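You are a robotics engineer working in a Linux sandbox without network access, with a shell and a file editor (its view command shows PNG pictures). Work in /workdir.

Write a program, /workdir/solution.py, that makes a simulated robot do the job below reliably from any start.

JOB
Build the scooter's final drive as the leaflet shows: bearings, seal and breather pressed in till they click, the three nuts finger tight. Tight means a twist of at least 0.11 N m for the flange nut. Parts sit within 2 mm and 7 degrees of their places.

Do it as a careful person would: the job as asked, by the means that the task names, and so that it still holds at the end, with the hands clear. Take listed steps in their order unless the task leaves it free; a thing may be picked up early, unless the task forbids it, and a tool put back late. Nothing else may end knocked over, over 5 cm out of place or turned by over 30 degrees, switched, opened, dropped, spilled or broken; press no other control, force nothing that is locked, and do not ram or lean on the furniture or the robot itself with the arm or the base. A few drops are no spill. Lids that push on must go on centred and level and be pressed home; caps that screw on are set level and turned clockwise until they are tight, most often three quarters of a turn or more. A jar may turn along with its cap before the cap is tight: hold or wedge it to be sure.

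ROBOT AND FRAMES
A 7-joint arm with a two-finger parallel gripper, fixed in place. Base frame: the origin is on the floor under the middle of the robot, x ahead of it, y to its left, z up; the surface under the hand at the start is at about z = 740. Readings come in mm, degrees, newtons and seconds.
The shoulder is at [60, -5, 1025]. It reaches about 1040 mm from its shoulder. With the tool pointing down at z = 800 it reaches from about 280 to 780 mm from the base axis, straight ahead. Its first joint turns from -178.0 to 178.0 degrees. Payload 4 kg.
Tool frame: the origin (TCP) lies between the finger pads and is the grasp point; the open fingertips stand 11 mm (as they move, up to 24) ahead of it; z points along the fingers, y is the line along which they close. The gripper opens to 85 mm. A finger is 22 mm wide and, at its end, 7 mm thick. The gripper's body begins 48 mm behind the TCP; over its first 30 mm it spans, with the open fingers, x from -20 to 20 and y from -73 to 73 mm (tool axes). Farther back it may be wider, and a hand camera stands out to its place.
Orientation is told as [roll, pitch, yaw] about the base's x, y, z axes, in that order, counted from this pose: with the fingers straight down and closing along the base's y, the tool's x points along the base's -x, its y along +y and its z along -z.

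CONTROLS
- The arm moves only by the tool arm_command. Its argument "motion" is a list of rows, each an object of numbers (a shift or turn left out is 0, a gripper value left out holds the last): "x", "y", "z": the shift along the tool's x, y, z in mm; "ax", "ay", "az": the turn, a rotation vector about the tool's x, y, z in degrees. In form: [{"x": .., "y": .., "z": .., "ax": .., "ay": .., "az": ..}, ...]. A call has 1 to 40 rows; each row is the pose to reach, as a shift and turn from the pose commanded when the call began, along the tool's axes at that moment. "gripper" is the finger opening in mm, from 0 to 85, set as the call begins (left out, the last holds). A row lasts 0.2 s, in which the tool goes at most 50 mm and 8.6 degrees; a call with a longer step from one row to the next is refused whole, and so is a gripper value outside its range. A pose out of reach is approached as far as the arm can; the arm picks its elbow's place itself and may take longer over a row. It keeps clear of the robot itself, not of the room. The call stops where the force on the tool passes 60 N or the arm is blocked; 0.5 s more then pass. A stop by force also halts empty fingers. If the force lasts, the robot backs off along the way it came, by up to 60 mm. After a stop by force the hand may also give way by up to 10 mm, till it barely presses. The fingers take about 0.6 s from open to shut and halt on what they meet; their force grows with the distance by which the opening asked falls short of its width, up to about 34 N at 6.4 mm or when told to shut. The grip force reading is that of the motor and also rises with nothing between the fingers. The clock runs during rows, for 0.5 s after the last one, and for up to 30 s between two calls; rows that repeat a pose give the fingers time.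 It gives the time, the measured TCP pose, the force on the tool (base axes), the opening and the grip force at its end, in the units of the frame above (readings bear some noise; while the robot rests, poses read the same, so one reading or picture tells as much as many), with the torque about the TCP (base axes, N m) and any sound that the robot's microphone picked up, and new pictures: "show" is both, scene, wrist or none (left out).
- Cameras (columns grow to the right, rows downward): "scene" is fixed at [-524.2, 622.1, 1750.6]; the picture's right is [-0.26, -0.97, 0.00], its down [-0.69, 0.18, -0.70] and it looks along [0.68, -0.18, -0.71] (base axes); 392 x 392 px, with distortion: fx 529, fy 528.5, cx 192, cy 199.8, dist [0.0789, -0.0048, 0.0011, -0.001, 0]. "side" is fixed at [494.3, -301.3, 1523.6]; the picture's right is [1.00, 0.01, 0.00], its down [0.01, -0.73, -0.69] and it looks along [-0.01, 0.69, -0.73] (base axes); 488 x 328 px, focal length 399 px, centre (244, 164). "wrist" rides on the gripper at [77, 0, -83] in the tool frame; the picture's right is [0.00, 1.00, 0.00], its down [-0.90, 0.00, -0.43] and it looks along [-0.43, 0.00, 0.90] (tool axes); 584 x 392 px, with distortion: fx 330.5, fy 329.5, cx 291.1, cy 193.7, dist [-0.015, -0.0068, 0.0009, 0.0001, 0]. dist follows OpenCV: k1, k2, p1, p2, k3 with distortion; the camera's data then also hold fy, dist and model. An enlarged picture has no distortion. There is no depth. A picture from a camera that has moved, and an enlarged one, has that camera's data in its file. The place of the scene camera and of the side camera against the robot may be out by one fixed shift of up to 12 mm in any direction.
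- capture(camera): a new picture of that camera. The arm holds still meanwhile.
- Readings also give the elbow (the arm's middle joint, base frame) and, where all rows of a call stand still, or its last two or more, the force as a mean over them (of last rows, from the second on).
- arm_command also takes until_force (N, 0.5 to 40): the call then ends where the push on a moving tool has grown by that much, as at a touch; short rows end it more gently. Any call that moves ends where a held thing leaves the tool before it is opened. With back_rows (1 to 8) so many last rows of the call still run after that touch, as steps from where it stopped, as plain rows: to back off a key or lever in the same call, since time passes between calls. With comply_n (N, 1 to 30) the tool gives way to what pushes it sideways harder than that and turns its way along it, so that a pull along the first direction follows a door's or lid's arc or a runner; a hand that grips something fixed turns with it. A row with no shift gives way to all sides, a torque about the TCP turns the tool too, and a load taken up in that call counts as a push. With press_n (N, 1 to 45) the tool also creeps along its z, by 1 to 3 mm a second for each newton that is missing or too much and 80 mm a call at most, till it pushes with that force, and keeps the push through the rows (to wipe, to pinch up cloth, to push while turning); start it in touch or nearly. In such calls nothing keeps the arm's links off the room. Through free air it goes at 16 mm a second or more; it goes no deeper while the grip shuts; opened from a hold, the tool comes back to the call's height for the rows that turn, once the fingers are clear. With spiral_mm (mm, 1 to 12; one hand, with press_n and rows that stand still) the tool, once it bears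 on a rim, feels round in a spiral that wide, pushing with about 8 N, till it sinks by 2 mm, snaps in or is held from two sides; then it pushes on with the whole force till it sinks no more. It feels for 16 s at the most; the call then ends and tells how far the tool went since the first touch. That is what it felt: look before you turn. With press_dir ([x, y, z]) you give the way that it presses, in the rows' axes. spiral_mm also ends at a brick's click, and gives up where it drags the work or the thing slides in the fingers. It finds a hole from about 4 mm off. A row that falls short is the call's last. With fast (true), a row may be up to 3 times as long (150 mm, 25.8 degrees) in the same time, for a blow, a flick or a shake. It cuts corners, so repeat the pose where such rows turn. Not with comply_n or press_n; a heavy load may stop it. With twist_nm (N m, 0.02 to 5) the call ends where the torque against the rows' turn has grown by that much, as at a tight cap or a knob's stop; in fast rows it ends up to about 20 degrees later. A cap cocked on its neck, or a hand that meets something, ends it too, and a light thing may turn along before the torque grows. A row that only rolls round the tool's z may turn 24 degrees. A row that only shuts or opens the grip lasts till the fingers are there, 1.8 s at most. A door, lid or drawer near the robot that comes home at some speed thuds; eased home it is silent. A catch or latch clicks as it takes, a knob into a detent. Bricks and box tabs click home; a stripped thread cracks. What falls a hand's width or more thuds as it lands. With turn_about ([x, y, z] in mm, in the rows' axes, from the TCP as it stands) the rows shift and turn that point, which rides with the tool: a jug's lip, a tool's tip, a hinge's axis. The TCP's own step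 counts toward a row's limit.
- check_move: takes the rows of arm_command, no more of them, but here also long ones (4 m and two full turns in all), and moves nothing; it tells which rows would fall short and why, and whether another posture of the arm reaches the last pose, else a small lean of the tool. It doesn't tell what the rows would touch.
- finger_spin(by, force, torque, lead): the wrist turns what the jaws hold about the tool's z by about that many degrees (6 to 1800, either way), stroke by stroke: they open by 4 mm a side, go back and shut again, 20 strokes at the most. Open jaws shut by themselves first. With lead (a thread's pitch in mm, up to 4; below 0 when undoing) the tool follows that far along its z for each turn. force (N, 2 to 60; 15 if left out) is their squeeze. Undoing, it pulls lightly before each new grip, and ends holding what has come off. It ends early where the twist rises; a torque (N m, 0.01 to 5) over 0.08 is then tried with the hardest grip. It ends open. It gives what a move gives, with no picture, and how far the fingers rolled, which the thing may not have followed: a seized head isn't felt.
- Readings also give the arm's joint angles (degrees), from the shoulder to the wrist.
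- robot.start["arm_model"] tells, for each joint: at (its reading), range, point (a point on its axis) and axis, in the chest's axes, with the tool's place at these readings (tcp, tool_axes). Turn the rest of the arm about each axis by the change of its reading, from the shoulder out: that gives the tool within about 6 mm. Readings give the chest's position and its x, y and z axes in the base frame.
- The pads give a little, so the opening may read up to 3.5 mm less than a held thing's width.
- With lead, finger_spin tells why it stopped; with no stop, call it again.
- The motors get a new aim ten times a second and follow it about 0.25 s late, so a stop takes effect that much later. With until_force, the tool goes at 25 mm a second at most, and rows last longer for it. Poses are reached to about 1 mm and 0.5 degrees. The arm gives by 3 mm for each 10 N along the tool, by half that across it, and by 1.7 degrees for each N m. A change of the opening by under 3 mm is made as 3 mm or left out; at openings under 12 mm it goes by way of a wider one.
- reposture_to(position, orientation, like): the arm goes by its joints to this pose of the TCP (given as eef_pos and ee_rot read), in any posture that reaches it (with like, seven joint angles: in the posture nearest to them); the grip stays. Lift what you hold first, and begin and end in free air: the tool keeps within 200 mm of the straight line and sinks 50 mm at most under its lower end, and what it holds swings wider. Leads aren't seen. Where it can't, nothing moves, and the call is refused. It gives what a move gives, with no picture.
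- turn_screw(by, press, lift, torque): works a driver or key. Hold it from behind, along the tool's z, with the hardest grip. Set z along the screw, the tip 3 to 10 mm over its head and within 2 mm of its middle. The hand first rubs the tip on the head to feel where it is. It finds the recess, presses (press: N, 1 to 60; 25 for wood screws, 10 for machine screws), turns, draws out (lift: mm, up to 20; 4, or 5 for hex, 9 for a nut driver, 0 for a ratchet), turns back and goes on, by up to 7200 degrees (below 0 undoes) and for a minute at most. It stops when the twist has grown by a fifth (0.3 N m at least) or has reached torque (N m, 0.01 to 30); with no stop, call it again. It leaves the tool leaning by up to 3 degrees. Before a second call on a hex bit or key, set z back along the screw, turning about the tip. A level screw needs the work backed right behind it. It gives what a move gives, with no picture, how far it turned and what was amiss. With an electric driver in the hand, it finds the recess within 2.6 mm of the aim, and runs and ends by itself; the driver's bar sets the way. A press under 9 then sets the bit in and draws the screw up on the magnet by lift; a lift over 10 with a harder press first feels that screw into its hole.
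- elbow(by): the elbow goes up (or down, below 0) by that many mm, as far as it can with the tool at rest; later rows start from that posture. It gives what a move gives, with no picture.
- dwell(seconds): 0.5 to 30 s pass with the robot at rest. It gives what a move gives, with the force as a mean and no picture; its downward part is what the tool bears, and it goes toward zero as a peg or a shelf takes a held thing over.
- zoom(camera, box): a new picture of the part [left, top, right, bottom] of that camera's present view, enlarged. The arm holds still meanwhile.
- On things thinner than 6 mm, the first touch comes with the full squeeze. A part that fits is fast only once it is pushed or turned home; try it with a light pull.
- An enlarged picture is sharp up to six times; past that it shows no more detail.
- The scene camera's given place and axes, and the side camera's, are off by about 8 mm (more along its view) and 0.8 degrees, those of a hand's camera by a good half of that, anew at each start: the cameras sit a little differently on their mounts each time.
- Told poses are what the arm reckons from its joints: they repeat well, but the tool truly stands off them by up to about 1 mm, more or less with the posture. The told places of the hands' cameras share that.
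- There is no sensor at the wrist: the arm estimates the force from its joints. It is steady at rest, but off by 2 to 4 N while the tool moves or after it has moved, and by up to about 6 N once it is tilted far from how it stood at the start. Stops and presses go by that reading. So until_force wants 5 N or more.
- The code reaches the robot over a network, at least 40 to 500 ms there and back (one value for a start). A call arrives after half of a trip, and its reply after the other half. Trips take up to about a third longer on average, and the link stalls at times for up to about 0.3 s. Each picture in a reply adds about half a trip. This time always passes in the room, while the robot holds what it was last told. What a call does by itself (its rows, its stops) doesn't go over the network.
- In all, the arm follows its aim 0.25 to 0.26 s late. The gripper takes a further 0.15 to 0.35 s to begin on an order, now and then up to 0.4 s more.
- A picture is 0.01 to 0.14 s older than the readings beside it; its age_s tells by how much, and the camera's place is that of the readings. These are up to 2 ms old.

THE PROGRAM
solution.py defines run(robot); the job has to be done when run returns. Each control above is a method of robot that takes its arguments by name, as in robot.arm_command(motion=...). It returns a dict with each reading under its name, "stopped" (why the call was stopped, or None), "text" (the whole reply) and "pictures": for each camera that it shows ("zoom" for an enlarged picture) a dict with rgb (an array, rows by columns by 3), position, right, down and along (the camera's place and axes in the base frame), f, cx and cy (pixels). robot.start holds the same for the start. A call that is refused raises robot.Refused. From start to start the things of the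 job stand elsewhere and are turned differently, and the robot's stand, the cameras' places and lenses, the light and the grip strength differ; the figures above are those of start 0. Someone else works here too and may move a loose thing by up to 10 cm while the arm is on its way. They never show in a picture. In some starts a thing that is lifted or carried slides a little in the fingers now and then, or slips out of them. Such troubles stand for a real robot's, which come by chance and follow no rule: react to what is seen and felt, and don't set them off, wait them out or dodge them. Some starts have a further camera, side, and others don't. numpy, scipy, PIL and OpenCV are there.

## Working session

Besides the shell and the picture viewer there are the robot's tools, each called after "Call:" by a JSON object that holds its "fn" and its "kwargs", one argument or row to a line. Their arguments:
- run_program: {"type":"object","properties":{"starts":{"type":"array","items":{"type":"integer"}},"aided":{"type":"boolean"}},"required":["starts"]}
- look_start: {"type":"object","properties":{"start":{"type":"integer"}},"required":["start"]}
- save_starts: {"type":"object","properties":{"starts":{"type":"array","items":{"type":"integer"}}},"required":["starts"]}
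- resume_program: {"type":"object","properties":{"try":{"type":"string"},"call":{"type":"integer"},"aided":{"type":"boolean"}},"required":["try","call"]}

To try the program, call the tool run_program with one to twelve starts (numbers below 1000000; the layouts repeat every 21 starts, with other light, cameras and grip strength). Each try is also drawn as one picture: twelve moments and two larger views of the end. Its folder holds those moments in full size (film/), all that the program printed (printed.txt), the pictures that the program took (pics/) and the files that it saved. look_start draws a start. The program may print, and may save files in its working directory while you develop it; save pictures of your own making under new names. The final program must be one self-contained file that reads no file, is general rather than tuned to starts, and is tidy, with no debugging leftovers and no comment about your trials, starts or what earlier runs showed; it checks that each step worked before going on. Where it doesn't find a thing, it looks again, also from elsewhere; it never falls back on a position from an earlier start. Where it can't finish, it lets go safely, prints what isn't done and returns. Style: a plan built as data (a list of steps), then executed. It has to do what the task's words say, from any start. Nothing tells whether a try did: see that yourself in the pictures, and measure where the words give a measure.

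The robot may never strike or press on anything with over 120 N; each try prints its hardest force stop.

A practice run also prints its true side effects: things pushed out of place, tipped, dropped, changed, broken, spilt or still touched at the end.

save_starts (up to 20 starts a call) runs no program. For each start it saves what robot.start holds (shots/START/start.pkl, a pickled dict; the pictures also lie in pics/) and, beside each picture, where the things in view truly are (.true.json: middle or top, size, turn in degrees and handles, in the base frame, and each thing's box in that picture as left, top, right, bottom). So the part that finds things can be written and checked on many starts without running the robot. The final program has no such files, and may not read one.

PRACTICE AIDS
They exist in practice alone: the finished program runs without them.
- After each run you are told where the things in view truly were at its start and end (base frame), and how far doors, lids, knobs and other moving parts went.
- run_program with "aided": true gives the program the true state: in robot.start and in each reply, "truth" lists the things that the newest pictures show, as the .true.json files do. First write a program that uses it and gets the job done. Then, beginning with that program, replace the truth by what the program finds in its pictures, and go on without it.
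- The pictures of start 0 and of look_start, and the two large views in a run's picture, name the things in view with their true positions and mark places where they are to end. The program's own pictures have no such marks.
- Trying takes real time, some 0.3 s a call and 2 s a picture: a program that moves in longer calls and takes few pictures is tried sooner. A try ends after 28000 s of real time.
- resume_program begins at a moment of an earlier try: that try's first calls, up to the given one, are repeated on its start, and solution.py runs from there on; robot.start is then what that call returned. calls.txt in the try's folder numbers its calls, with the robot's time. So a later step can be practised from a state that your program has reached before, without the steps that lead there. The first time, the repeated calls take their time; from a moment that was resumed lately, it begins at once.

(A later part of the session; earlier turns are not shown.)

View /workdir/pics/t_023_12_0.png

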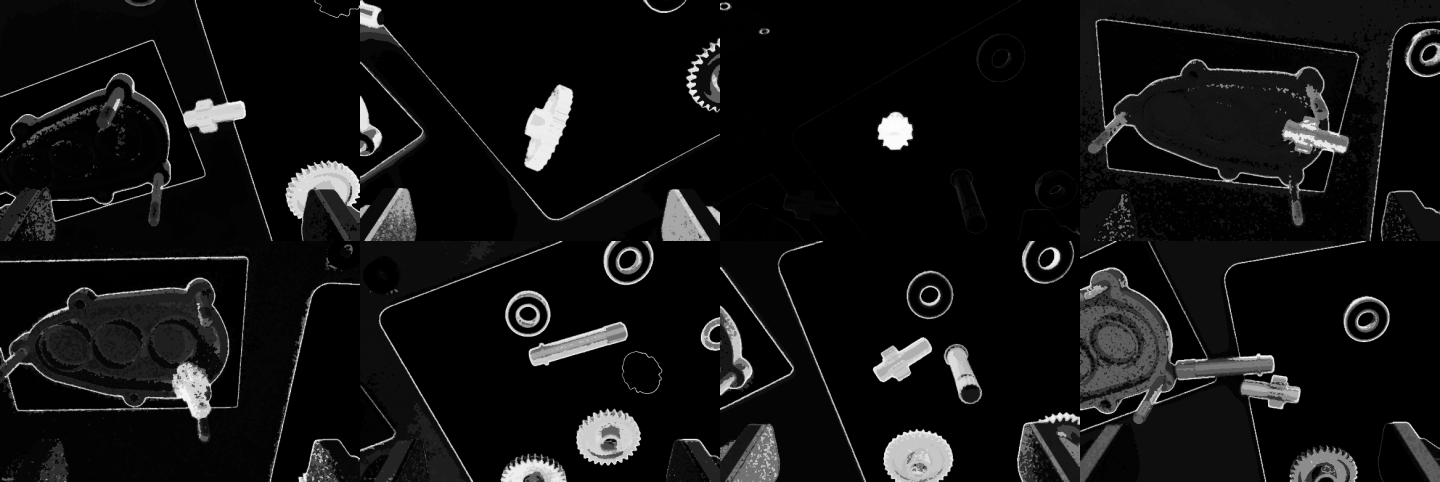

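```bash
cd /workdir; wc -l dev/vision.py dev/arm.py dev/job.py; cat dev/vision.py
```

```text
  801 dev/vision.py
  183 dev/arm.py
  856 dev/job.py
 1840 total
import itertools
from contextlib import suppress
from dataclasses import dataclass

import cv2
import numpy as np
from numpy.linalg import inv, norm
from scipy.ndimage import gaussian_filter
from scipy.spatial.transform import Rotation

# ---------------------------------------------------------------- poses (4 x 4, mm, degrees)

UP = np.array([0.0, 0.0, 1.0])
FINGERS_DOWN = np.diag([-1.0, 1.0, -1.0, 1.0])


def pose_of(position=(0, 0, 0), yaw=0.0, pitch=0.0, roll=0.0):
    pose = np.eye(4)
    pose[:3, :3] = Rotation.from_euler("xyz", [roll, pitch, yaw], degrees=True).as_matrix()
    pose[:3, 3] = position
    return pose


def hand_pose(position, yaw, pitch=0.0, roll=0.0):
    return pose_of(position, yaw, pitch, roll) @ FINGERS_DOWN


def hand_angles(pose):
    """Yaw, pitch and roll of the hand."""
    return Rotation.from_matrix((pose @ FINGERS_DOWN)[:3, :3]).as_euler("xyz", degrees=True)[::-1]


def apply(pose, points):
    return np.asarray(points, float) @ pose[:3, :3].T + pose[:3, 3]


def shifted(pose, shift):
    return pose_of(shift) @ pose


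def nudged(pose, step):
    """The pose shifted by step[:3] and turned about its own origin by step[3:], in outer axes."""
    out = shifted(pose, step[:3])
    out[:3, :3] = Rotation.from_rotvec(step[3:], degrees=True).as_matrix() @ pose[:3, :3]
    return out


def yaw_of(pose):
    return np.degrees(np.arctan2(pose[1, 0], pose[0, 0]))


def tilt_of(pose):
    return np.degrees(np.arccos(np.clip(pose[2, 2], -1, 1)))


def wrap(angle, period=360.0):
    return (angle + period / 2) % period - period / 2


def heading(angle):
    angle = np.radians(angle)
    return np.stack([np.cos(angle), np.sin(angle), 0 * angle], -1)


def unit(vectors):
    return vectors / np.maximum(norm(vectors, axis=-1, keepdims=True), 1e-9)


# ---------------------------------------------------------------- what the parts look like
# An edge is a row (point, tangent); a solid is an upright tube (x, y, inner r, outer r, foot, top).

def loop(corners, z, spacing=2.0):
    """Edge points along a closed polygon at height z."""
    corners = np.asarray(corners, float)[:, :2]
    sides = np.roll(corners, -1, 0) - corners
    ends = np.cumsum(norm(sides, axis=1))
    count = max(20, int(ends[-1] / spacing))
    way = (np.arange(count) + 0.5) * ends[-1] / count
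    side = np.searchsorted(ends, way)
    along = unit(sides[side])
    points = corners[side] + sides[side] - along * (ends[side] - way)[:, None]
    return np.column_stack([points, np.full(count, z), along, np.zeros(count)])


def ring(radius, z, centre=(0, 0)):
    return loop(radius * heading(np.arange(0, 360, 2.0))[:, :2] + centre, z)


def teeth(count, z):
    """The outline of a module 2 gear with a tooth on its x axis."""
    flank = [(-2.5, 1.9), (-1.0, 1.72), (0.0, 1.42), (1.0, 1.0), (2.0, 0.45)]
    if count < 20:
        flank = [(-2.5, 1.3), (-1.0, 1.5), (0.0, 1.42), (1.0, 1.05), (2.0, 0.4)]
    profile = [(r, -w) for r, w in flank] + flank[::-1]
    return loop([(count + r) * heading(360 * k / count + np.degrees(w / (count + r)))
                 for k in range(count) for r, w in profile], z, 1.3)


SHAFT_X = {"input": -42.0, "counter": -2.0, "output": 42.0}
STUDS = [(-74.0, 0.0), (64.0, 41.0), (64.0, -41.0)]
DOWEL_HOLES = [(-24.0, 37.0), (10.0, -43.0)]
NIPPLE = (-36.0, 0.0)
LOBES = np.array([(-42.0, 28.0), (-2.0, 40.5), (42.0, 44.0)])
NORMALS = heading(np.arange(0, 360, 2.0))[:, :2]
SUPPORT = NORMALS[:, :1] * LOBES[:, 0] + LOBES[:, 1]


def housing(inset, z, spacing=2.5):
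    """The outline shared by case, gasket and cover, drawn in by inset."""
    lobe = LOBES[SUPPORT.argmax(1)]
    return loop(NORMALS * (lobe[:, 1:] - inset) + lobe[:, :1] * (1, 0), z, spacing)


def depth_in_housing(edges):
    return (SUPPORT.max(1) - edges[:, :2] @ NORMALS.T).min(1)


def flange(z, insets, stud_lug, dowel_lug):
    """Housing outlines with the five lugs on them."""
    lugs = [(c, stud_lug) for c in STUDS] + [(c, dowel_lug) for c in DOWEL_HOLES]
    band = np.vstack([housing(inset, z) for inset in insets])
    free = np.all([norm(band[:, :2] - c, axis=1) > r for c, r in lugs], 0)
    bows = np.vstack([ring(r, z, c) for c, r in lugs])
    return np.vstack([band[free], bows[depth_in_housing(bows) < insets[0]]])


def tubes(*sections, at=((0, 0),)):
    return [(*centre, *section) for centre in at for section in sections]


def within(points, solids):
    """Which points are inside one of the solids."""
    off, z = norm(points[:, None, :2] - solids[:, :2], axis=2), points[:, 2:]
    return ((off >= solids[:, 2]) & (off < solids[:, 3]) & (z > solids[:, 4]) & (z < solids[:, 5])).any(1)


def blocked(points, eye, solids):
    """Which points are hidden from the eye by upright solids."""
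    if not len(solids) or not len(points):
        return np.zeros(len(points), bool)
    sight = unit(eye - points)
    sight[:, 2] = np.copysign(np.maximum(abs(sight[:, 2]), 0.01), sight[:, 2])
    ways = (np.array([solids[:, 4].min(), solids[:, 5].max()]) - points[:, 2:]) / sight[:, 2:]
    swept = np.vstack([points[:, :2], points[:, :2] + sight[:, :2] * np.maximum(ways.max(1), 0)[:, None]])
    solids = solids[((solids[:, :2] + solids[:, 3:4] > swept.min(0))
                     & (solids[:, :2] - solids[:, 3:4] < swept.max(0))).all(1)]
    foot, top = ((solids[:, level] - points[:, 2:]) / sight[:, 2:] for level in (4, 5))
    enter, leave = np.maximum(np.minimum(foot, top), 0.55), np.maximum(foot, top)
    start, slope = points[:, None, :2] - solids[:, :2], sight[:, None, :2]
    nearest = -(start * slope).sum(2) / np.maximum((slope * slope).sum(2), 1e-9)
    first, last, least = (norm(start + slope * way[..., None], axis=2)
                          for way in (enter, leave, np.clip(nearest, enter, leave)))
    return ((leave > enter) & (least < solids[:, 3] - 0.05)
            & (np.maximum(first, last) > solids[:, 2] + 0.05)).any(1)


class Shape:
    """Sharp edges, solids, smooth barrels (solids seen by their outline) and a patch of colour.

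    period is the turn after which the shape looks the same again, 0 for a round one."""

    def __init__(self, edges, solids, colour, patch, barrels=(), period=0.0, usual=0.9):
        self.edges = np.vstack(edges)
        self.barrels = np.array(barrels, float).reshape(-1, 6)
        self.solids = np.vstack([np.array(solids, float).reshape(-1, 6), self.barrels])
        self.colour, self.patch, self.period, self.usual = colour, patch[:, :3], period, usual
        self.height = self.solids[:, 5].max()
        self.radius = (norm(self.solids[:, :2], axis=1) + self.solids[:, 3]).max()
        skin = np.vstack([self.edges[:, :3]] + [
            radius * heading(np.arange(0, 360, min(90, 170 / radius))) + (x, y, z)
            for x, y, _, radius, foot, top in self.solids for z in np.arange(top, foot, -10)])
        self.skin = skin[np.unique(np.round(skin / 3), axis=0, return_index=True)[1]]

    def solids_at(self, pose):
        out = self.solids.copy()
        middle = apply(pose, np.column_stack([out[:, :2], out[:, 4:].mean(1)]))
        out[:, 4:] += (middle[:, 2] - out[:, 4:].mean(1))[:, None]
        out[:, :2] = middle[:, :2]
        return out

    def outline(self, pose, eye):
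        """Points and tangents of the edges that face the eye."""
        eye = apply(inv(pose), eye)
        edges = [self.edges]
        for x, y, _, radius, foot, top in self.barrels:
            sight = eye[:2] - (x, y)
            if norm(sight) > 2.5 * radius:
                z = np.arange(foot + 1, top - 0.5, 2.0)
                for sign in (1, -1):
                    angle = np.degrees(np.arctan2(sight[1], sight[0])
                                       + sign * np.arccos(radius / norm(sight)))
                    points = radius * heading(angle) + (x, y, 0) + np.outer(z, UP)
                    edges.append(np.hstack([points, np.tile(UP, (len(z), 1))]))
        edges = np.vstack(edges)
        edges = edges[~blocked(edges[:, :3], eye, self.solids)]
        return apply(pose, edges[:, :3]), edges[:, 3:] @ pose[:3, :3].T


def gear(count, hub, colour):
    return Shape([teeth(count, 10), ring(count - 6.15, 10), ring(11.4, hub - 0.3), ring(8.65, hub),
                  ring(7.65, hub - 1)],
                 tubes((count - 6.15, count - 2.5, 0, 10), (count - 2.5, count + 2, 0, 0.1),
                       (7.65, count - 2.5, 0, 7), (7.65, 11.4, 0, hub - 1)),
                 colour, ring(count - 4.3, 10), period=360 / count, usual=0.75)


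def lugs(stud, dowel):
    return tubes(stud, at=STUDS) + tubes(dowel, at=DOWEL_HOLES)


def slab(inset, foot, top):
    return [(x, 0, 0, np.interp(x, *LOBES.T) - inset, foot, top) for x in np.linspace(-42, 42, 9)]


def leaflet():
    """An A3 board that leans back along x from its foot."""
    slant = pose_of((0, 0, 5), pitch=-60)
    border = loop([(0, -210), (0, 210), (297, 210), (297, -210)], 0, 6)
    border = np.hstack([apply(slant, border[:, :3]), border[:, 3:] @ slant[:3, :3].T])
    shape = Shape([border], tubes((0, 1, 0, 1), at=[(0, 210)]), "steel", border, period=360)
    shape.skin = apply(slant, np.stack(np.meshgrid(range(0, 300, 8), range(-210, 211, 10), 0), -1).reshape(-1, 3))
    return shape


SEATS = [(x, 0.0) for x in SHAFT_X.values()]
SHAPES = {
    "leaflet": leaflet(),
    "case": Shape(
        [flange(28, (0, 6), 10, 8.5), loop([(-100, -65), (100, -65), (100, 65), (-100, 65)], 11.2, 6)]
        + [ring(r, 23.1, c) for c in SEATS for r in (17.65, 19.9)]
        + [ring(4.25, 28, c) for c in DOWEL_HOLES] + [ring(3, 86, c) for c in STUDS],
        tubes((0, 3, 11, 28), at=housing(3, 0, 5)[:, :2]) + tubes((17.65, 19.9, 11, 23.1), at=SEATS)
        + lugs((0, 10, 11, 28), (4.25, 8.5, 11, 28)) + slab(0, 11, 16),
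        "steel", housing(3, 28), barrels=tubes((0, 4, 28, 85), at=STUDS), period=360),
    "bearing": Shape(
        [ring(17.45, 10.1), ring(17.45, 1.2), ring(14.6, 10.8), ring(10.3, 10.8), ring(7.7, 10.4)],
        tubes((7.7, 17.45, 0, 10.1), (8.5, 16.5, 0, 11)), "warm", ring(12.5, 10.6)),
    "countershaft": Shape(
        [teeth(12, 24.5), ring(5.35, 50.5), ring(7.35, 48.5)],
        tubes((0, 7.35, 0, 12), (0, 10, 12, 24.5), (0, 5.35, 48.5, 50.5)), "dark", ring(3, 50.5),
        barrels=tubes((0, 7.35, 24.5, 48.5)), period=30, usual=0.55),
    "output shaft": Shape(
        [ring(9.5, 13), ring(5.35, 80.5), ring(7.35, 78.5), ring(7.35, 13)],
        tubes((0, 7.35, 0, 10.5), (0, 9.5, 10.5, 13), (0, 5.35, 78.5, 80.5)), "steel", ring(3, 80.5),
        barrels=tubes((0, 7.35, 13, 78.5)), usual=0.75),
    "input shaft": Shape(
        [teeth(12, 35), ring(5.35, 50), ring(7.35, 48)],
        tubes((0, 7.35, 0, 10), (0, 9.25, 10, 22), (0, 10, 22, 35), (0, 5.35, 48, 50)),
        "warm", ring(3, 50), barrels=tubes((0, 7.35, 35, 48)), period=30, usual=0.65),
    "large gear": gear(32, 20, "dark"),
    "small gear": gear(28, 16, "steel"),
    "collar": Shape(
        [ring(10.95, 8.5), ring(10.95, 0.5), ring(8.32, 9), ring(7.7, 8.2), ring(7.7, 0.8)],
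        tubes((7.7, 10.95, 0, 8.2), (8.32, 10.5, 0, 9)), "warm", ring(9.7, 9)),
    "washer": Shape(
        [ring(13.9, 1.8), ring(7.7, 2)], tubes((7.7, 13.9, 0, 2)), "steel", ring(11, 2)),
    "dowel": Shape(
        [ring(2.8, 22), ring(4, 20.7), ring(4, 1.2)], tubes((0, 2.8, 0, 22)), "steel", ring(1.3, 22),
        barrels=tubes((0, 4, 1, 20.7)), usual=0.75),
    "gasket": Shape(
        [flange(1.5, (0, 6), 10, 8.5)] + [ring(4.8, 1.5, c) for c in STUDS + DOWEL_HOLES],
        tubes((0, 3, 0, 1.5), at=housing(3, 0, 5)[:, :2]) + lugs((4.8, 10, 0, 1.5), (4.8, 8.5, 0, 1.5)),
        "green", housing(3, 1.5), period=360),
    "cover": Shape(
        [flange(42.5, (2,), 9.5, 0), ring(9.5, 60), ring(11, 58.5), ring(17.8, 45.6, SEATS[2]),
         ring(15.05, 45.8, SEATS[2]), ring(7.85, 42.3, SEATS[2]), ring(3.8, 50.3, NIPPLE)]
        + [ring(4.7, 42.5, c) for c in STUDS],
        slab(2, 0, 42.5) + slab(0, 0, 12) + lugs((4.7, 9.5, 0, 42.5), (4.5, 8.5, 0, 12))
        + tubes((0, 11, 42.5, 58.5), (0, 9.5, 42.5, 60)) + tubes((0, 3.8, 42.5, 50.3), at=[NIPPLE])
        + tubes((14.3, 17.8, 42.5, 45.6), at=SEATS[2:]),
        "steel", housing(9, 42.5), period=360),
    "nut": Shape(
        [loop(8 * heading(np.arange(0, 360, 60)), 11.9, 1.2), ring(4.4, 12), ring(9, 1.5)],
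        tubes((4.4, 7.2, 0, 12), (4.4, 9, 0, 1.5)), "warm", ring(5.8, 12), period=60),
    "stud": Shape(
        [ring(2.8, 14), ring(4, 12.8)], tubes((0, 2.8, 0, 14)), "steel", ring(1.3, 14),
        barrels=tubes((0, 4, 0, 12.8))),
    "seal": Shape(
        [ring(14, 7.2), ring(13.9, 0.5), ring(8.7, 8), ring(7.6, 6.9), ring(7.6, 1)],
        tubes((7.6, 14, 0, 6.9), (8.7, 13.5, 0, 8)), "black", ring(11.2, 8)),
    "breather": Shape(
        [ring(5.5, 15), ring(7.5, 13), ring(7.5, 0.3)], tubes((0, 5.5, 0, 15)), "red", ring(3, 15),
        barrels=tubes((0, 7.5, 0, 13))),
}


class Lathed(Shape):
    """A round part as it shows from any side: rings (radius, z) on a stack of tubes.

    It is sought as its rough self; each variant is a turn that the rough search can't tell."""

    def __init__(self, rings, *sections, two_faced=False, usual=0.9):
        height = sum(sections[0][2:]) if two_faced else max(z for _, z in rings)
        edges = [ring(*each) for each in rings] + [ring(radius, height - z) for radius, z in rings if two_faced]
        super().__init__(edges, [], None, edges[0], barrels=tubes(*sections), usual=usual)
        self.two_faced, self.middle, self.size = two_faced, height / 2 * UP, max(self.radius, height / 2)
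        grid = np.stack(np.meshgrid(*[np.linspace(-self.size, self.size, 25)] * 3), -1).reshape(-1, 3) + self.middle
        self.body = grid[within(grid, self.solids)]
        self.body = self.body[::len(self.body) // 1000 + 1]
        self.tipping_angle = np.degrees(np.arctan2(sections[0][1], self.body[:, 2].mean()))
        self.rough, self.variants = self, [np.eye(4)]
        if self.size > 3 * sections[0][1]:
            self.variants = [pose_of(self.middle, 0, flip + pitch, roll) @ pose_of(-self.middle)
                             for flip in (0, 180) for pitch in (0, -7, 7) for roll in (0, -7, 7)]


class Toothed(Lathed):
    """A gear from any side. It is sought as a disc, then tried either way up and at several turns."""

    def __init__(self, count, hub):
        super().__init__([(count - 6.15, 10), (11.4, hub - 0.3), (8.65, hub), (7.9, 0)],
                         (count - 6.15, count + 1.5, 0, 10), (7.9, count - 6.15, 0, 7), (7.9, 11.4, 7, hub - 0.3),
                         usual=0.66)
        self.edges = np.vstack([self.edges, teeth(count, 0), teeth(count, 10)])
        self.rough = Lathed([(count, 0), (7.9, 0)], (7.9, count, 0, 10), two_faced=True)
        self.variants = [pose_of(5 * UP, 360 / count * turn / 5, pitch) @ pose_of(-5 * UP)
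                         for pitch in (0, 180) for turn in range(5)]


TUMBLED = {
< truncated lines 326-536 >
        worth = np.minimum(here, 14) * np.exp(-(ways / reach) ** 2) * (here >= before) * (here > after)
        best = np.arange(len(points)), worth.argmax(1)
        bend = np.minimum(before[best] - 2 * here[best] + after[best], -1e-6)
        gaps = ways[best[1]] + step * 0.5 * (before[best] - after[best]) / bend
        found = worth[best] > 1.5
        return points[found], normals[found], gaps[found]


def scan(view, shape, pose, reach, turn=0.0, axes=np.eye(3)[:2], step=0.5):
    """The best match of the shape within reach (mm, along two axes) and turn (degrees) of a pose."""
    step = max(step, reach / 24)
    ticks = np.arange(-round(reach / step), round(reach / step) + 1) * step
    shifts = np.stack(np.meshgrid(ticks, ticks), -1).reshape(-1, 2) @ axes
    turn, notch = min(turn, shape.period / 2), np.degrees(1.3 * step / shape.radius)
    best = (-1.0, pose)
    for angle in np.linspace(-turn, turn, 2 * int(np.ceil(turn / notch)) + 1):
        turned = pose @ pose_of(yaw=angle)
        scores = view.match(shape, turned, shifts, 0.6 * step, 250)
        if scores.max() > best[0]:
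            best = scores.max(), shifted(turned, shifts[scores.argmax()])
    return best[1]


def best_of(views, shape, poses, blur=0.3):
    return max(poses, key=lambda pose: sum(view.match(shape, pose, blur=blur)[0] for view in views))


def leverage(points, normals, pivot):
    """How far each point goes along its normal for a shift and a turn (degrees) about the pivot."""
    return np.hstack([normals, np.radians(np.cross(points - pivot, normals))])


def robust_step(rows, gaps, reach, drift, spread):
    """The step that closes the gaps, outliers aside, while drift + step stays within spread."""
    hold = (0.6 / np.maximum(spread, 1e-4)) ** 2
    step = np.zeros(len(spread))
    for _ in range(8):
        weights = 1 / (1 + ((gaps - rows @ step) / max(reach / 4, 0.1)) ** 2)
        step = np.linalg.solve(rows.T @ (rows * weights[:, None]) + np.diag(hold),
                               rows.T @ (weights * gaps) - hold * drift)
    return step


def fit(views, shape, pose, spread, axes=np.eye(3), reaches=(1.2, 0.8, 0.5, 0.4)):
    """Draw the shape onto the pictures' edges; spread is how far each of six ways may give."""
    frame, drift = np.kron(np.eye(2), axes), np.zeros(6)
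    for reach in reaches:
        points, normals, gaps = (np.concatenate(parts) for parts in
                                 zip(*(view.edge_gaps(shape, pose, reach) for view in views)))
        step = robust_step(leverage(points, normals, pose[:3, 3]) @ frame, gaps, reach, drift,
                           np.array(spread, float))
        pose, drift = nudged(pose, frame @ step), drift + step
    return pose


def calibrate(views, pose):
    """The camera's true pose on its mount, and the case's pose, from several views of the case."""
    shape, correction, drift = SHAPES["case"], np.eye(4), np.zeros(12)
    spread = np.array([20, 20, 0.5, 0, 0, 10, 5, 5, 5, 1, 1, 1], float)
    seen = []
    for view in views:
        starts = [scan(view, shape, shifted(pose, rise * UP), 18, 2, step=1) for rise in range(-18, 19, 6)]
        seen.append(best_of([view], shape, [fit([view], shape, start, (9, 9, 9, 1, 1, 5), reaches=(3, 2, 1, 0.6))
                                            for start in starts]))
    for reach in (None, None, 0.8, 0.5, 0.4):
        rows, gaps = [], []
        for view, alone in zip(views, seen):
            if reach is None:
                view.camera = view.told
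                points, normals, gap = view.edge_gaps(shape, alone, 0.6)
                on_edge = points + normals * gap[:, None]
                carry = view.told @ correction @ inv(view.told)
                points, normals = apply(pose @ inv(alone), points), normals @ carry[:3, :3].T
                gap = ((apply(carry, on_edge) - points) * normals).sum(1)
            view.camera = view.told @ correction
            if reach is not None:
                points, normals, gap = view.edge_gaps(shape, pose, reach)
            rows.append(np.hstack([leverage(points, normals, pose[:3, 3]),
                                   -leverage(points, normals, view.eye) @ np.kron(np.eye(2), view.told[:3, :3])]))
            gaps.append(gap)
        step = robust_step(np.vstack(rows), np.concatenate(gaps), reach or 6, drift, spread)
        pose, correction, drift = nudged(pose, step[:6]), nudged(correction, step[6:]), drift + step
    for view in views:
        view.camera = view.told @ correction
    return correction, pose


def peaks(view, shape, floor, count, taken=()):
    """The poses, anywhere in the picture but on taken ground, at which the shape's top edges fit best."""
    pitch, least_share = (2.5, 0.2) if shape.radius > 50 else (1.0, 0.1)
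    origin, size = view.ground(floor, pitch)
    points, tangents = shape.outline(np.eye(4), 1e5 * UP)
    levels = np.round(points[:, 2] / 4)
    layers = [levels == level for level in np.unique(levels)
              if (level or shape.height < 3) and (levels == level).mean() > least_share]
    total = np.sum(layers)
    fields = [view.plan(floor + round(points[layer, 2].mean()), origin, size, pitch) for layer in layers]
    half = int(norm(points[np.any(layers, 0), :2], axis=1).max() / pitch) + 2
    turns = int(np.ceil(np.radians(shape.period) * half / 2.5)) or 1
    best, best_yaw = np.zeros(size[::-1], np.float32), np.zeros(size[::-1])
    for yaw in np.arange(turns) * shape.period / turns:
        turn, score = pose_of(yaw=yaw), 0
        for layer, field in zip(layers, fields):
            kernel = np.zeros((2 * half + 1, 2 * half + 1, 2), np.float32)
            columns, rows = np.round(apply(turn, points[layer])[:, :2] / pitch + half).astype(int).T
            np.add.at(kernel, (rows, columns), doubled(apply(turn, tangents[layer])[:, :2]) / total)
            score = score + sum(cv2.filter2D(field[k], -1, kernel[..., k], borderType=cv2.BORDER_CONSTANT)
                                for k in (0, 1))
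        best_yaw[score > best] = yaw
        best = np.maximum(best, score)
    for x, y, _, radius, _, _ in taken:
        cell = (np.array([x, y]) - origin) / pitch
        cv2.circle(best, (int(cell[0]), int(cell[1])), int((radius + 4) / pitch), 0, -1)
    found, top = [], best.max()
    for _ in range(count):
        _, score, _, (column, row) = cv2.minMaxLoc(best)
        if score < max(0.2, 0.5 * top):
            break
        found.append(pose_of((*(origin + pitch * np.array([column, row])), floor), best_yaw[row, column]))
        cv2.circle(best, (column, row), 8, 0, -1)
    return found


def detect(views, shape, floors, count, taken):
    """Up to count poses of the shape, standing on one of the floors, on which the pictures agree."""
    tried, found = [], []
    for view in views:
        hits = [pose for pose in peaks(view, shape, floors[0], 12, taken) if view.has_colour(shape, pose)]
        for pose in hits[:count + 1]:
            if any(norm(pose[:2, 3] - other[:2, 3]) < 6 for other in tried):
                continue
            pose = scan(view, shape, pose, 2 + shape.radius / 12, 4, step=0.7 + shape.radius / 150)
            pose = fit([view], shape, pose, (2, 2, 0, 0, 0, 3), reaches=(1.5, 1))
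            witnesses = [other for other in views if other.share(shape, pose) > 0.6]
            if not witnesses or np.mean([other.has_colour(shape, pose) for other in witnesses]) < 0.5:
                continue
            sight = view.eye - apply(pose, shape.height * UP)
            choices = [fit(witnesses, shape, shifted(pose, sight / sight[2] * (floor - pose[2, 3])),
                           (2, 2, 0, 0, 0, 3), reaches=(1.5, 1)) for floor in floors]
            scores = [np.mean([other.match(shape, choice)[0] for other in witnesses]) for choice in choices]
            found.append((max(scores), choices[int(np.argmax(scores))]))
            if max(scores) > 0.6:
                tried.append(pose)
    kept = []
    for score, pose in sorted(found, key=lambda entry: -entry[0]):
        if score > 0.55 * shape.usual and all(norm(pose[:2, 3] - other[:2, 3]) > 15 for other in kept):
            kept.append(pose)
    return kept[:count]


def attitudes(shape, step=18):
    """Poses about the shape's middle that point its axis evenly in all directions."""
    return [pose_of(yaw=yaw, pitch=tilt) @ pose_of(-shape.middle)
            for tilt in range(0, 91 if shape.two_faced else 181, step)
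            for yaw in np.linspace(0, 360, max(1, round(360 / step * np.sin(np.radians(tilt)))), endpoint=False)]


def balanced(view, points, tangents):
    """What edge_field should read along an outline, weighted so that no one direction outweighs the rest."""
    steps = view.project(points + 0.1 * tangents) - view.project(points)
    wanted, lengths = doubled(steps), norm(steps, axis=1)
    weights = lengths / (np.maximum(wanted @ wanted.T, 0) ** 2 @ lengths + 1e-9)
    return wanted * (weights / max(weights.sum(), 1e-9))[:, None]


def template(view, shape, pose, shrink):
    """Filters that answer to the shape in a shrunk picture: two for its edges, one for its colour."""
    points, tangents = shape.outline(pose, view.eye)
    middle = view.project(apply(pose, shape.middle))
    rim, area = (tuple(np.clip(np.round((view.project(each) - middle) * shrink), -13, 13).astype(int).T[::-1] + 13)
                 for each in (points, apply(pose, shape.body)))
    edges, inside = np.zeros((27, 27, 2), np.float32), np.zeros((27, 27), np.float32)
    np.add.at(edges, rim, balanced(view, points, tangents))
    inside[area] = 1
    around = cv2.dilate(inside, np.ones((5, 5))) - inside
    return *cv2.split(edges), inside / inside.sum() - around / around.sum()


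def vote(views, shape, centre, half):
    """Scores and poses of the best coarse matches of the shape, turned any way, in the box centre +- half."""
    pitch, turns = shape.size / 9, attitudes(shape)
    grid = np.stack(np.meshgrid(*(np.arange(-side, side + pitch, pitch) for side in half * (1, 1, 0.7))), -1)
    places = centre + grid.reshape(-1, grid.shape[2], 3) / (1, 1, 0.7)
    scenes = []
    for view in views:
        shrink = 1 / (pitch * view.scale(centre))
        pixels = view.project(places) * shrink
        corner = pixels.min((0, 1)) - 14
        image, likeness = (cv2.warpAffine(cv2.GaussianBlur(layer, (0, 0), 0.4 / shrink),
                                          np.column_stack([shrink * np.eye(2), -corner]),
                                          tuple(int(side) for side in pixels.max((0, 1)) - corner + 14),
                                          borderMode=cv2.BORDER_REPLICATE) for layer in (view.image, view.likeness))
        layers = *cv2.split(edge_field(image, 0.7)), likeness
        scenes.append((view, shrink, layers, (pixels - corner).astype(np.float32)))
    best, which = np.zeros(places.shape[:2], np.float32), np.zeros(places.shape[:2], int)
    for index, turn in enumerate(turns):
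        score = 0
        for view, shrink, layers, pixels in scenes:
            kernels = template(view, shape, shifted(turn, centre), shrink)
            score += sample(sum(cv2.filter2D(*pair) for pair in zip(layers, [-1] * 3, kernels)), pixels) / len(views)
        which[score > best] = index
        best = np.maximum(best, score)
    best, which, places, found = best.ravel(), which.ravel(), places.reshape(-1, 3), []
    for _ in range(15):
        top = best.argmax()
        found.append((best[top], shifted(turns[which[top]], places[top])))
        best[norm(places - places[top], axis=1) < 0.4 * shape.size] = 0
    return found


def evidence(views, shape, pose):
    """The balanced match in all pictures together; hidden edges count a little against it."""
    score = shown = 0.0
    for view in views:
        points, tangents = shape.outline(pose, view.eye)
        wanted = balanced(view, points, tangents) * view.shows(points)[:, None]
        score += (sample(view.field(0.4 * view.scale(pose[:3, 3])), view.project(points)[None])[0] * wanted).sum()
        shown += norm(wanted, axis=1).sum()
    return score / (0.75 * shown + 0.25 * len(views))


def sharpen(views, shape, pose):
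    """The pose close to a rough one in which the shape fits the pictures best."""
    shifts = np.stack(np.meshgrid(*[np.linspace(-0.1, 0.1, 7) * shape.size] * 3), -1).reshape(-1, 3)
    options = []
    for variant in shape.variants:
        scores = sum(view.match(shape, pose @ variant, shifts, shape.size / 40, 200) for view in views)
        options.append((scores.max(), shifted(pose @ variant, shifts[scores.argmax()])))
    options.sort(key=lambda option: -option[0])
    return best_of(views, shape, [fit(views, shape, start, (4, 4, 4, 12, 12, 12), reaches=(2, 1.5, 1, 0.7, 0.5))
                                  for _, start in options[:4]], 0.4)


def is_plausible(views, shape, pose, floor, solids):
    """Whether a part could lie so: over the floor, outside the solids, and where its colour shows."""
    body = apply(pose, shape.body)
    if within(body[::5], solids).mean() > 0.25 or apply(pose, shape.skin)[:, 2].min() < floor - 0.3 * shape.size:
        return False
    likeness = np.concatenate([view.read(view.likeness, body[::5]) for view in views])
    return len(likeness) > len(body) / 5 and likeness.mean() > 0.35


def boxes_round(point, shape, floor, solids):
    """Centres and half sides of boxes that hold the places near the point where a part can come to rest."""
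    for x, y in point[:2] + list(itertools.product((-80, 0, 80), repeat=2)):
        near = norm(solids[:, :2] - (x, y), axis=1) < 60 + solids[:, 3]
        highest = min(solids[near, 5].max(initial=floor), floor + 75) + shape.size
        for z in np.arange(floor + 22, highest + 22, 44):
            yield np.array([x, y, z]), np.array([40, 40, 22])


def find_tumbled(views, shape, boxes, floor, solids):
    """The likeliest poses of a part that lies any way up with its middle in one of the boxes."""
    guesses = [guess for box in boxes for guess in vote(views, shape.rough, *box)]
    poses = [pose for _, pose in sorted(guesses, key=lambda guess: -guess[0])
             if is_plausible(views, shape.rough, pose, floor, solids)]
    for count in (20, 6, 4):
        tried, poses = [sharpen(views, shape, pose) for pose in poses[:count]], []
        for pose in sorted(tried, key=lambda pose: -evidence(views, shape, pose)):
            if (all(norm(apply(pose, shape.middle) - apply(other, shape.middle)) > 3 for other in poses)
                    and is_plausible(views, shape, pose, floor, solids)):
                poses.append(pose)
    return poses


def levelled(shape, pose):
    """The same attitude, told with the y axis level and a two-faced part the right way up."""
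    x, y, z = pose[:3, 2] * (np.copysign(1, pose[2, 2]) if shape.two_faced else 1)
    angles = np.degrees([np.arctan2(y, x), np.arctan2(np.hypot(x, y), z)])
    return pose_of(apply(pose, shape.middle), *angles) @ pose_of(-shape.middle)
```

```bash
cd /workdir; sed -n 324,538p dev/vision.py
```

```text
    "washer": Lathed([(13.9, 0), (7.7, 0)], (7.7, 13.9, 0, 2), two_faced=True),
    "dowel": Lathed([(2.8, 0), (4, 1.2)], (0, 4, 1.2, 20.8), two_faced=True),
    "large gear": Toothed(32, 20),
    "small gear": Toothed(28, 16),
    "countershaft": Lathed([(5.35, 0), (7.35, 2), (7.35, 48.5), (5.35, 50.5)],
                           (0, 7.35, 2, 12), (0, 13.7, 12, 24.5), (0, 7.35, 24.5, 48.5), usual=0.7),
    "output shaft": Lathed([(5.35, 0), (7.35, 2), (9.5, 10.5), (9.5, 13), (7.35, 78.5), (5.35, 80.5)],
                           (0, 7.35, 2, 10.5), (0, 9.5, 10.5, 13), (0, 7.35, 13, 78.5), usual=0.8),
    "input shaft": Lathed([(5.35, 0), (7.35, 2), (9.25, 10), (7.35, 48), (5.35, 50)],
                          (0, 7.35, 2, 10), (0, 9.25, 10, 22), (0, 13.7, 22, 35), (0, 7.35, 35, 48), usual=0.7),
    "nut": Lathed([(9, 0), (9, 1.5), (7.5, 12), (4.4, 12), (4.4, 0)], (4.4, 9, 0, 1.5), (4.4, 7.5, 1.5, 12)),
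    "breather": Lathed([(7.5, 0), (4, 0), (7.5, 13), (5.5, 15)], (0, 7.5, 0, 13)),
}

# ---------------------------------------------------------------- the hand and its camera

MOUNT = np.array([[0, -0.9026, -0.4305, 77], [1, 0, 0, 0], [0, -0.4305, 0.9026, -84], [0, 0, 0, 1]])


def tip_reach(opening):
    """How far the fingertips stand ahead of the TCP."""
    return float(np.interp(opening, [0, 20, 30, 40, 60, 85], [24, 24, 23.6, 22.6, 18.6, 11]))


def finger_boxes(opening):
    """Boxes round the pad, its backing and the links of the finger on the tool's +y side."""
    inner, tip = opening / 2, tip_reach(opening)
    return np.array([[(-11, inner, tip - 38), (11, inner + 7.5, tip)],
                     [(-11, inner + 7, tip - 45), (11, inner + 15, tip - 8)],
                     [(-19, inner + 6, -48), (19, min(inner + 40, 73), tip - 38)]], float)


def edge_field(image, blur):
    """Doubled-angle edge direction at each pixel; its length goes to 1 on a clear edge."""
    smooth = cv2.GaussianBlur(image, (0, 0), blur)
    gx, gy = (cv2.Sobel(smooth, -1, *order, scale=0.125) for order in ((1, 0), (0, 1)))
    xx, yy, xy = (gx * gx).sum(2), (gy * gy).sum(2), (gx * gy).sum(2)
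    floor = max(4 * float(np.median(xx + yy)), (2.5 / blur) ** 2)
    return np.dstack([xx - yy, 2 * xy]) / (xx + yy + floor)[..., None]


def doubled(tangents):
    """What edge_field reads on an edge with these image tangents."""
    x, y = unit(tangents).T
    return np.stack([y * y - x * x, -2 * x * y], 1)


def sample(image, pixels):
    pixels = np.asarray(pixels, np.float32)
    return cv2.remap(image, pixels[..., 0], pixels[..., 1], cv2.INTER_LINEAR)


def tinted(samples, colour):
    """Which of the RGB samples are of that colour."""
    hue, saturation, value = cv2.cvtColor(np.float32(samples).reshape(1, -1, 3), cv2.COLOR_RGB2HSV)[0].T
    hue = wrap(hue)
    return {"warm": (saturation > 0.22) & (hue > 12) & (hue < 65),
            "red": (saturation > 0.35) & (hue > -25) & (hue < 14),
            "green": (saturation > 0.18) & (hue > 80) & (hue < 170),
            "steel": (saturation < 0.25) & (value > 90),
            "blue": (saturation > 0.3) & (hue < -120) & (hue > -165),
            "dark": (saturation < 0.3) & (value < 215),
            "black": (saturation < 0.3) & (value < 150)}[colour]


def colour_cells(colours):
    """Indices into a table of colours that is fine in tint and coarse in brightness."""
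    red, green, blue = np.moveaxis(np.log(colours + 12), -1, 0)
    return tuple(np.clip(axis, 0, 47).astype(int)
                 for axis in (20 * (red - green) + 16, 20 * (blue - green) + 30, 3.5 * green))


def likeness_table(own, views):
    """For each colour, from 0 to 1, how much more common it is among a part's own than in the pictures."""
    shares = []
    for colours in (own[~tinted(own, "blue")], np.vstack([view.smooth.reshape(-1, 3)[::7] for view in views])):
        counts = np.zeros((48, 48, 48), np.float32)
        np.add.at(counts, colour_cells(colours), 1 / len(colours))
        shares.append(gaussian_filter(counts, 0.8))
    return shares[0] / (shares[0] + 2 * shares[1] + 1e-5)


class View:
    """An undistorted picture of the hand camera, with the poses at which it was taken."""

    def __init__(self, picture, opening, correction):
        axes = np.column_stack([picture[key] for key in ("right", "down", "along")])
        self.told = pose_of(picture["position"])
        self.told[:3, :3] = Rotation.from_matrix(axes).as_matrix()
        self.hand = self.told @ inv(MOUNT)
        self.camera = self.told @ correction
        self.focal, self.centre = picture["f"], np.array([picture["cx"], picture["cy"]])
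        self.image = np.asarray(picture["rgb"], np.float32)
        self.smooth = cv2.GaussianBlur(self.image, (0, 0), 0.9)
        self.fingers = [box * (1, side, 1) for box in finger_boxes(opening) for side in (1, -1)]
        self.solids = np.zeros((0, 6))
        self.explained = np.zeros(self.image.shape[:2], np.uint8)
        self.likeness, self.fields = None, {}

    @property
    def eye(self):
        return self.camera[:3, 3]

    def project(self, points):
        local = (points - self.eye) @ self.camera[:3, :3]
        return local[..., :2] / np.maximum(local[..., 2:], 1) * self.focal + self.centre

    def scale(self, point):
        """Pixels per mm at a point."""
        return self.focal / max((point - self.eye) @ self.camera[:3, 2], 1)

    def field(self, blur):
        blur = max(0.8, round(blur * 2) / 2)
        if blur not in self.fields:
            self.fields[blur] = edge_field(self.image, blur)
        return self.fields[blur]

    def shows(self, points):
        """Which points are in the picture, and behind neither the fingers nor the known solids."""
        pixels = self.project(points)
        clear = ((pixels > 3) & (pixels < np.array(self.image.shape[1::-1]) - 4)).all(1)
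        to_hand = inv(self.hand)
        local = apply(to_hand, points)
        sight = apply(to_hand, self.eye) - local + 1e-9
        for box in self.fingers:
            crossings = (box[:, None] - local) / sight
            enter, leave = crossings.min(0).max(1), crossings.max(0).min(1)
            clear &= (enter > leave) | (leave < 0)
        clear[clear] = self.explained[tuple(np.int32(pixels[clear] + 0.5).T[::-1])] == 0
        return clear & ~blocked(points, self.eye, self.solids)

    def attune(self, table, parts):
        """Prepare a search: rate the colours, and leave out what the known parts hide or account for."""
        self.likeness = table[colour_cells(self.smooth)]
        self.solids = np.vstack([part.solids for part in parts])
        for part, (points, tangents) in [(part, self.outline(part.shape, part.pose)) for part in parts]:
            strokes = np.int32(self.project(points[:, None] + tangents[:, None] * [[-1.3], [1.3]]) + 0.5)
            cv2.polylines(self.explained, list(strokes), False, 1, max(2, round(1.8 * self.scale(part.point))))

    def read(self, layer, points):
        """What a layer of the picture holds at those of the points that show."""
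        return sample(layer, self.project(points)[None])[0][self.shows(points)]

    def ground(self, z, pitch):
        """Corner and size, in cells of that pitch, of the patch of a level plane that is in view."""
        corners = np.array([(0, 0), (0, 1), (1, 0), (1, 1)]) * self.image.shape[1::-1]
        rays = np.column_stack([(corners - self.centre) / self.focal, np.ones(4)]) @ self.camera[:3, :3].T
        spots = self.eye[:2] + np.clip(rays[:, :2] / -rays[:, 2:] * (self.eye[2] - z), -330, 330)
        return spots.min(0), tuple(int(n) for n in np.ptp(spots, axis=0) / pitch + 1)

    def plan(self, z, origin, size, pitch):
        """The two channels of the edge field as seen from straight above the plane at height z."""
        lens = np.array([[self.focal, 0, self.centre[0]], [0, self.focal, self.centre[1]], [0, 0, 1]])
        cells = np.column_stack([pitch * np.eye(3)[:, :2], np.array([*origin, z]) - self.eye])
        free = np.full(self.image.shape[:2], 255, np.uint8)
        for box in self.fingers:
            corners = np.stack(np.meshgrid(*box.T), -1).reshape(-1, 3)
            cv2.fillConvexPoly(free, cv2.convexHull(self.project(apply(self.hand, corners)).astype(np.int32)), 0)
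        blur = 0.35 * pitch * self.focal / (self.eye[2] - z)
        image, free = (cv2.warpPerspective(layer, lens @ self.camera[:3, :3].T @ cells, size,
                                           flags=cv2.INTER_LINEAR | cv2.WARP_INVERSE_MAP)
                       for layer in (cv2.GaussianBlur(self.image, (0, 0), blur), free))
        return cv2.split(edge_field(image, 0.7) * (cv2.erode(free, np.ones((5, 5))) > 250)[..., None])

    def has_colour(self, shape, pose):
        """Whether the shape's patch shows in its colour."""
        patch = apply(pose, shape.patch)
        around = apply(pose, ring(shape.radius + 6, 0)[:, :3])
        seen = [points[self.shows(points)] for points in (patch, around)]
        if min(map(len, seen)) < 4:
            return False
        inside, outside = (np.median(sample(self.smooth, self.project(points)[None])[0], 0) for points in seen)
        return tinted(inside, shape.colour)[0] and (shape.colour != "steel" or inside[0] > 1.1 * outside[0])

    def share(self, shape, pose):
        """How much of the shape's outline is in view."""
        return self.shows(shape.outline(pose, self.eye)[0]).mean()

    def outline(self, shape, pose):
        points, tangents = shape.outline(pose, self.eye)
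        shown = self.shows(points)
        return points[shown], tangents[shown]

    def match(self, shape, pose, shifts=np.zeros((1, 3)), blur=0.3, most=1000):
        """How well the shape's edges lie on the picture's, from 0 to 1, for each shift of it."""
        points, tangents = self.outline(shape, pose)
        if len(points) < 12:
            return np.zeros(len(shifts))
        every = len(points) // most + 1
        points, tangents = points[::every], tangents[::every]
        wanted = doubled(self.project(points + 0.1 * tangents) - self.project(points))
        field = self.field(blur * self.scale(pose[:3, 3]))
        return (sample(field, self.project(points + shifts[:, None])) * wanted).sum(2).mean(1)

    def edge_gaps(self, shape, pose, reach):
        """Outline points, their normals across the line of sight, and the way to the nearest edge."""
        points, tangents = self.outline(shape, pose)
        if len(points) < 12:
            return np.zeros((0, 3)), np.zeros((0, 3)), np.zeros(0)
        normals = unit(np.cross(tangents, points - self.eye))
        step = 0.5 / self.scale(points.mean(0))
        reach = max(reach, 4 * step)
        ways = np.arange(-reach - 2 * step, reach + 2.5 * step, step)
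        across = points[:, None] + normals[:, None] * ways[:, None]
        profile = sum(sample(self.smooth, self.project(across + tangents[:, None] * step * k))
                      for k in (-2, 0, 2)) / 3
        slope, ways = norm(profile[:, 2:] - profile[:, :-2], axis=2), ways[2:-2]
        before, here, after = slope[:, :-2], slope[:, 1:-1], slope[:, 2:]
        worth = np.minimum(here, 14) * np.exp(-(ways / reach) ** 2) * (here >= before) * (here > after)
        best = np.arange(len(points)), worth.argmax(1)
        bend = np.minimum(before[best] - 2 * here[best] + after[best], -1e-6)
        gaps = ways[best[1]] + step * 0.5 * (before[best] - after[best]) / bend
        found = worth[best] > 1.5
        return points[found], normals[found], gaps[found]
```

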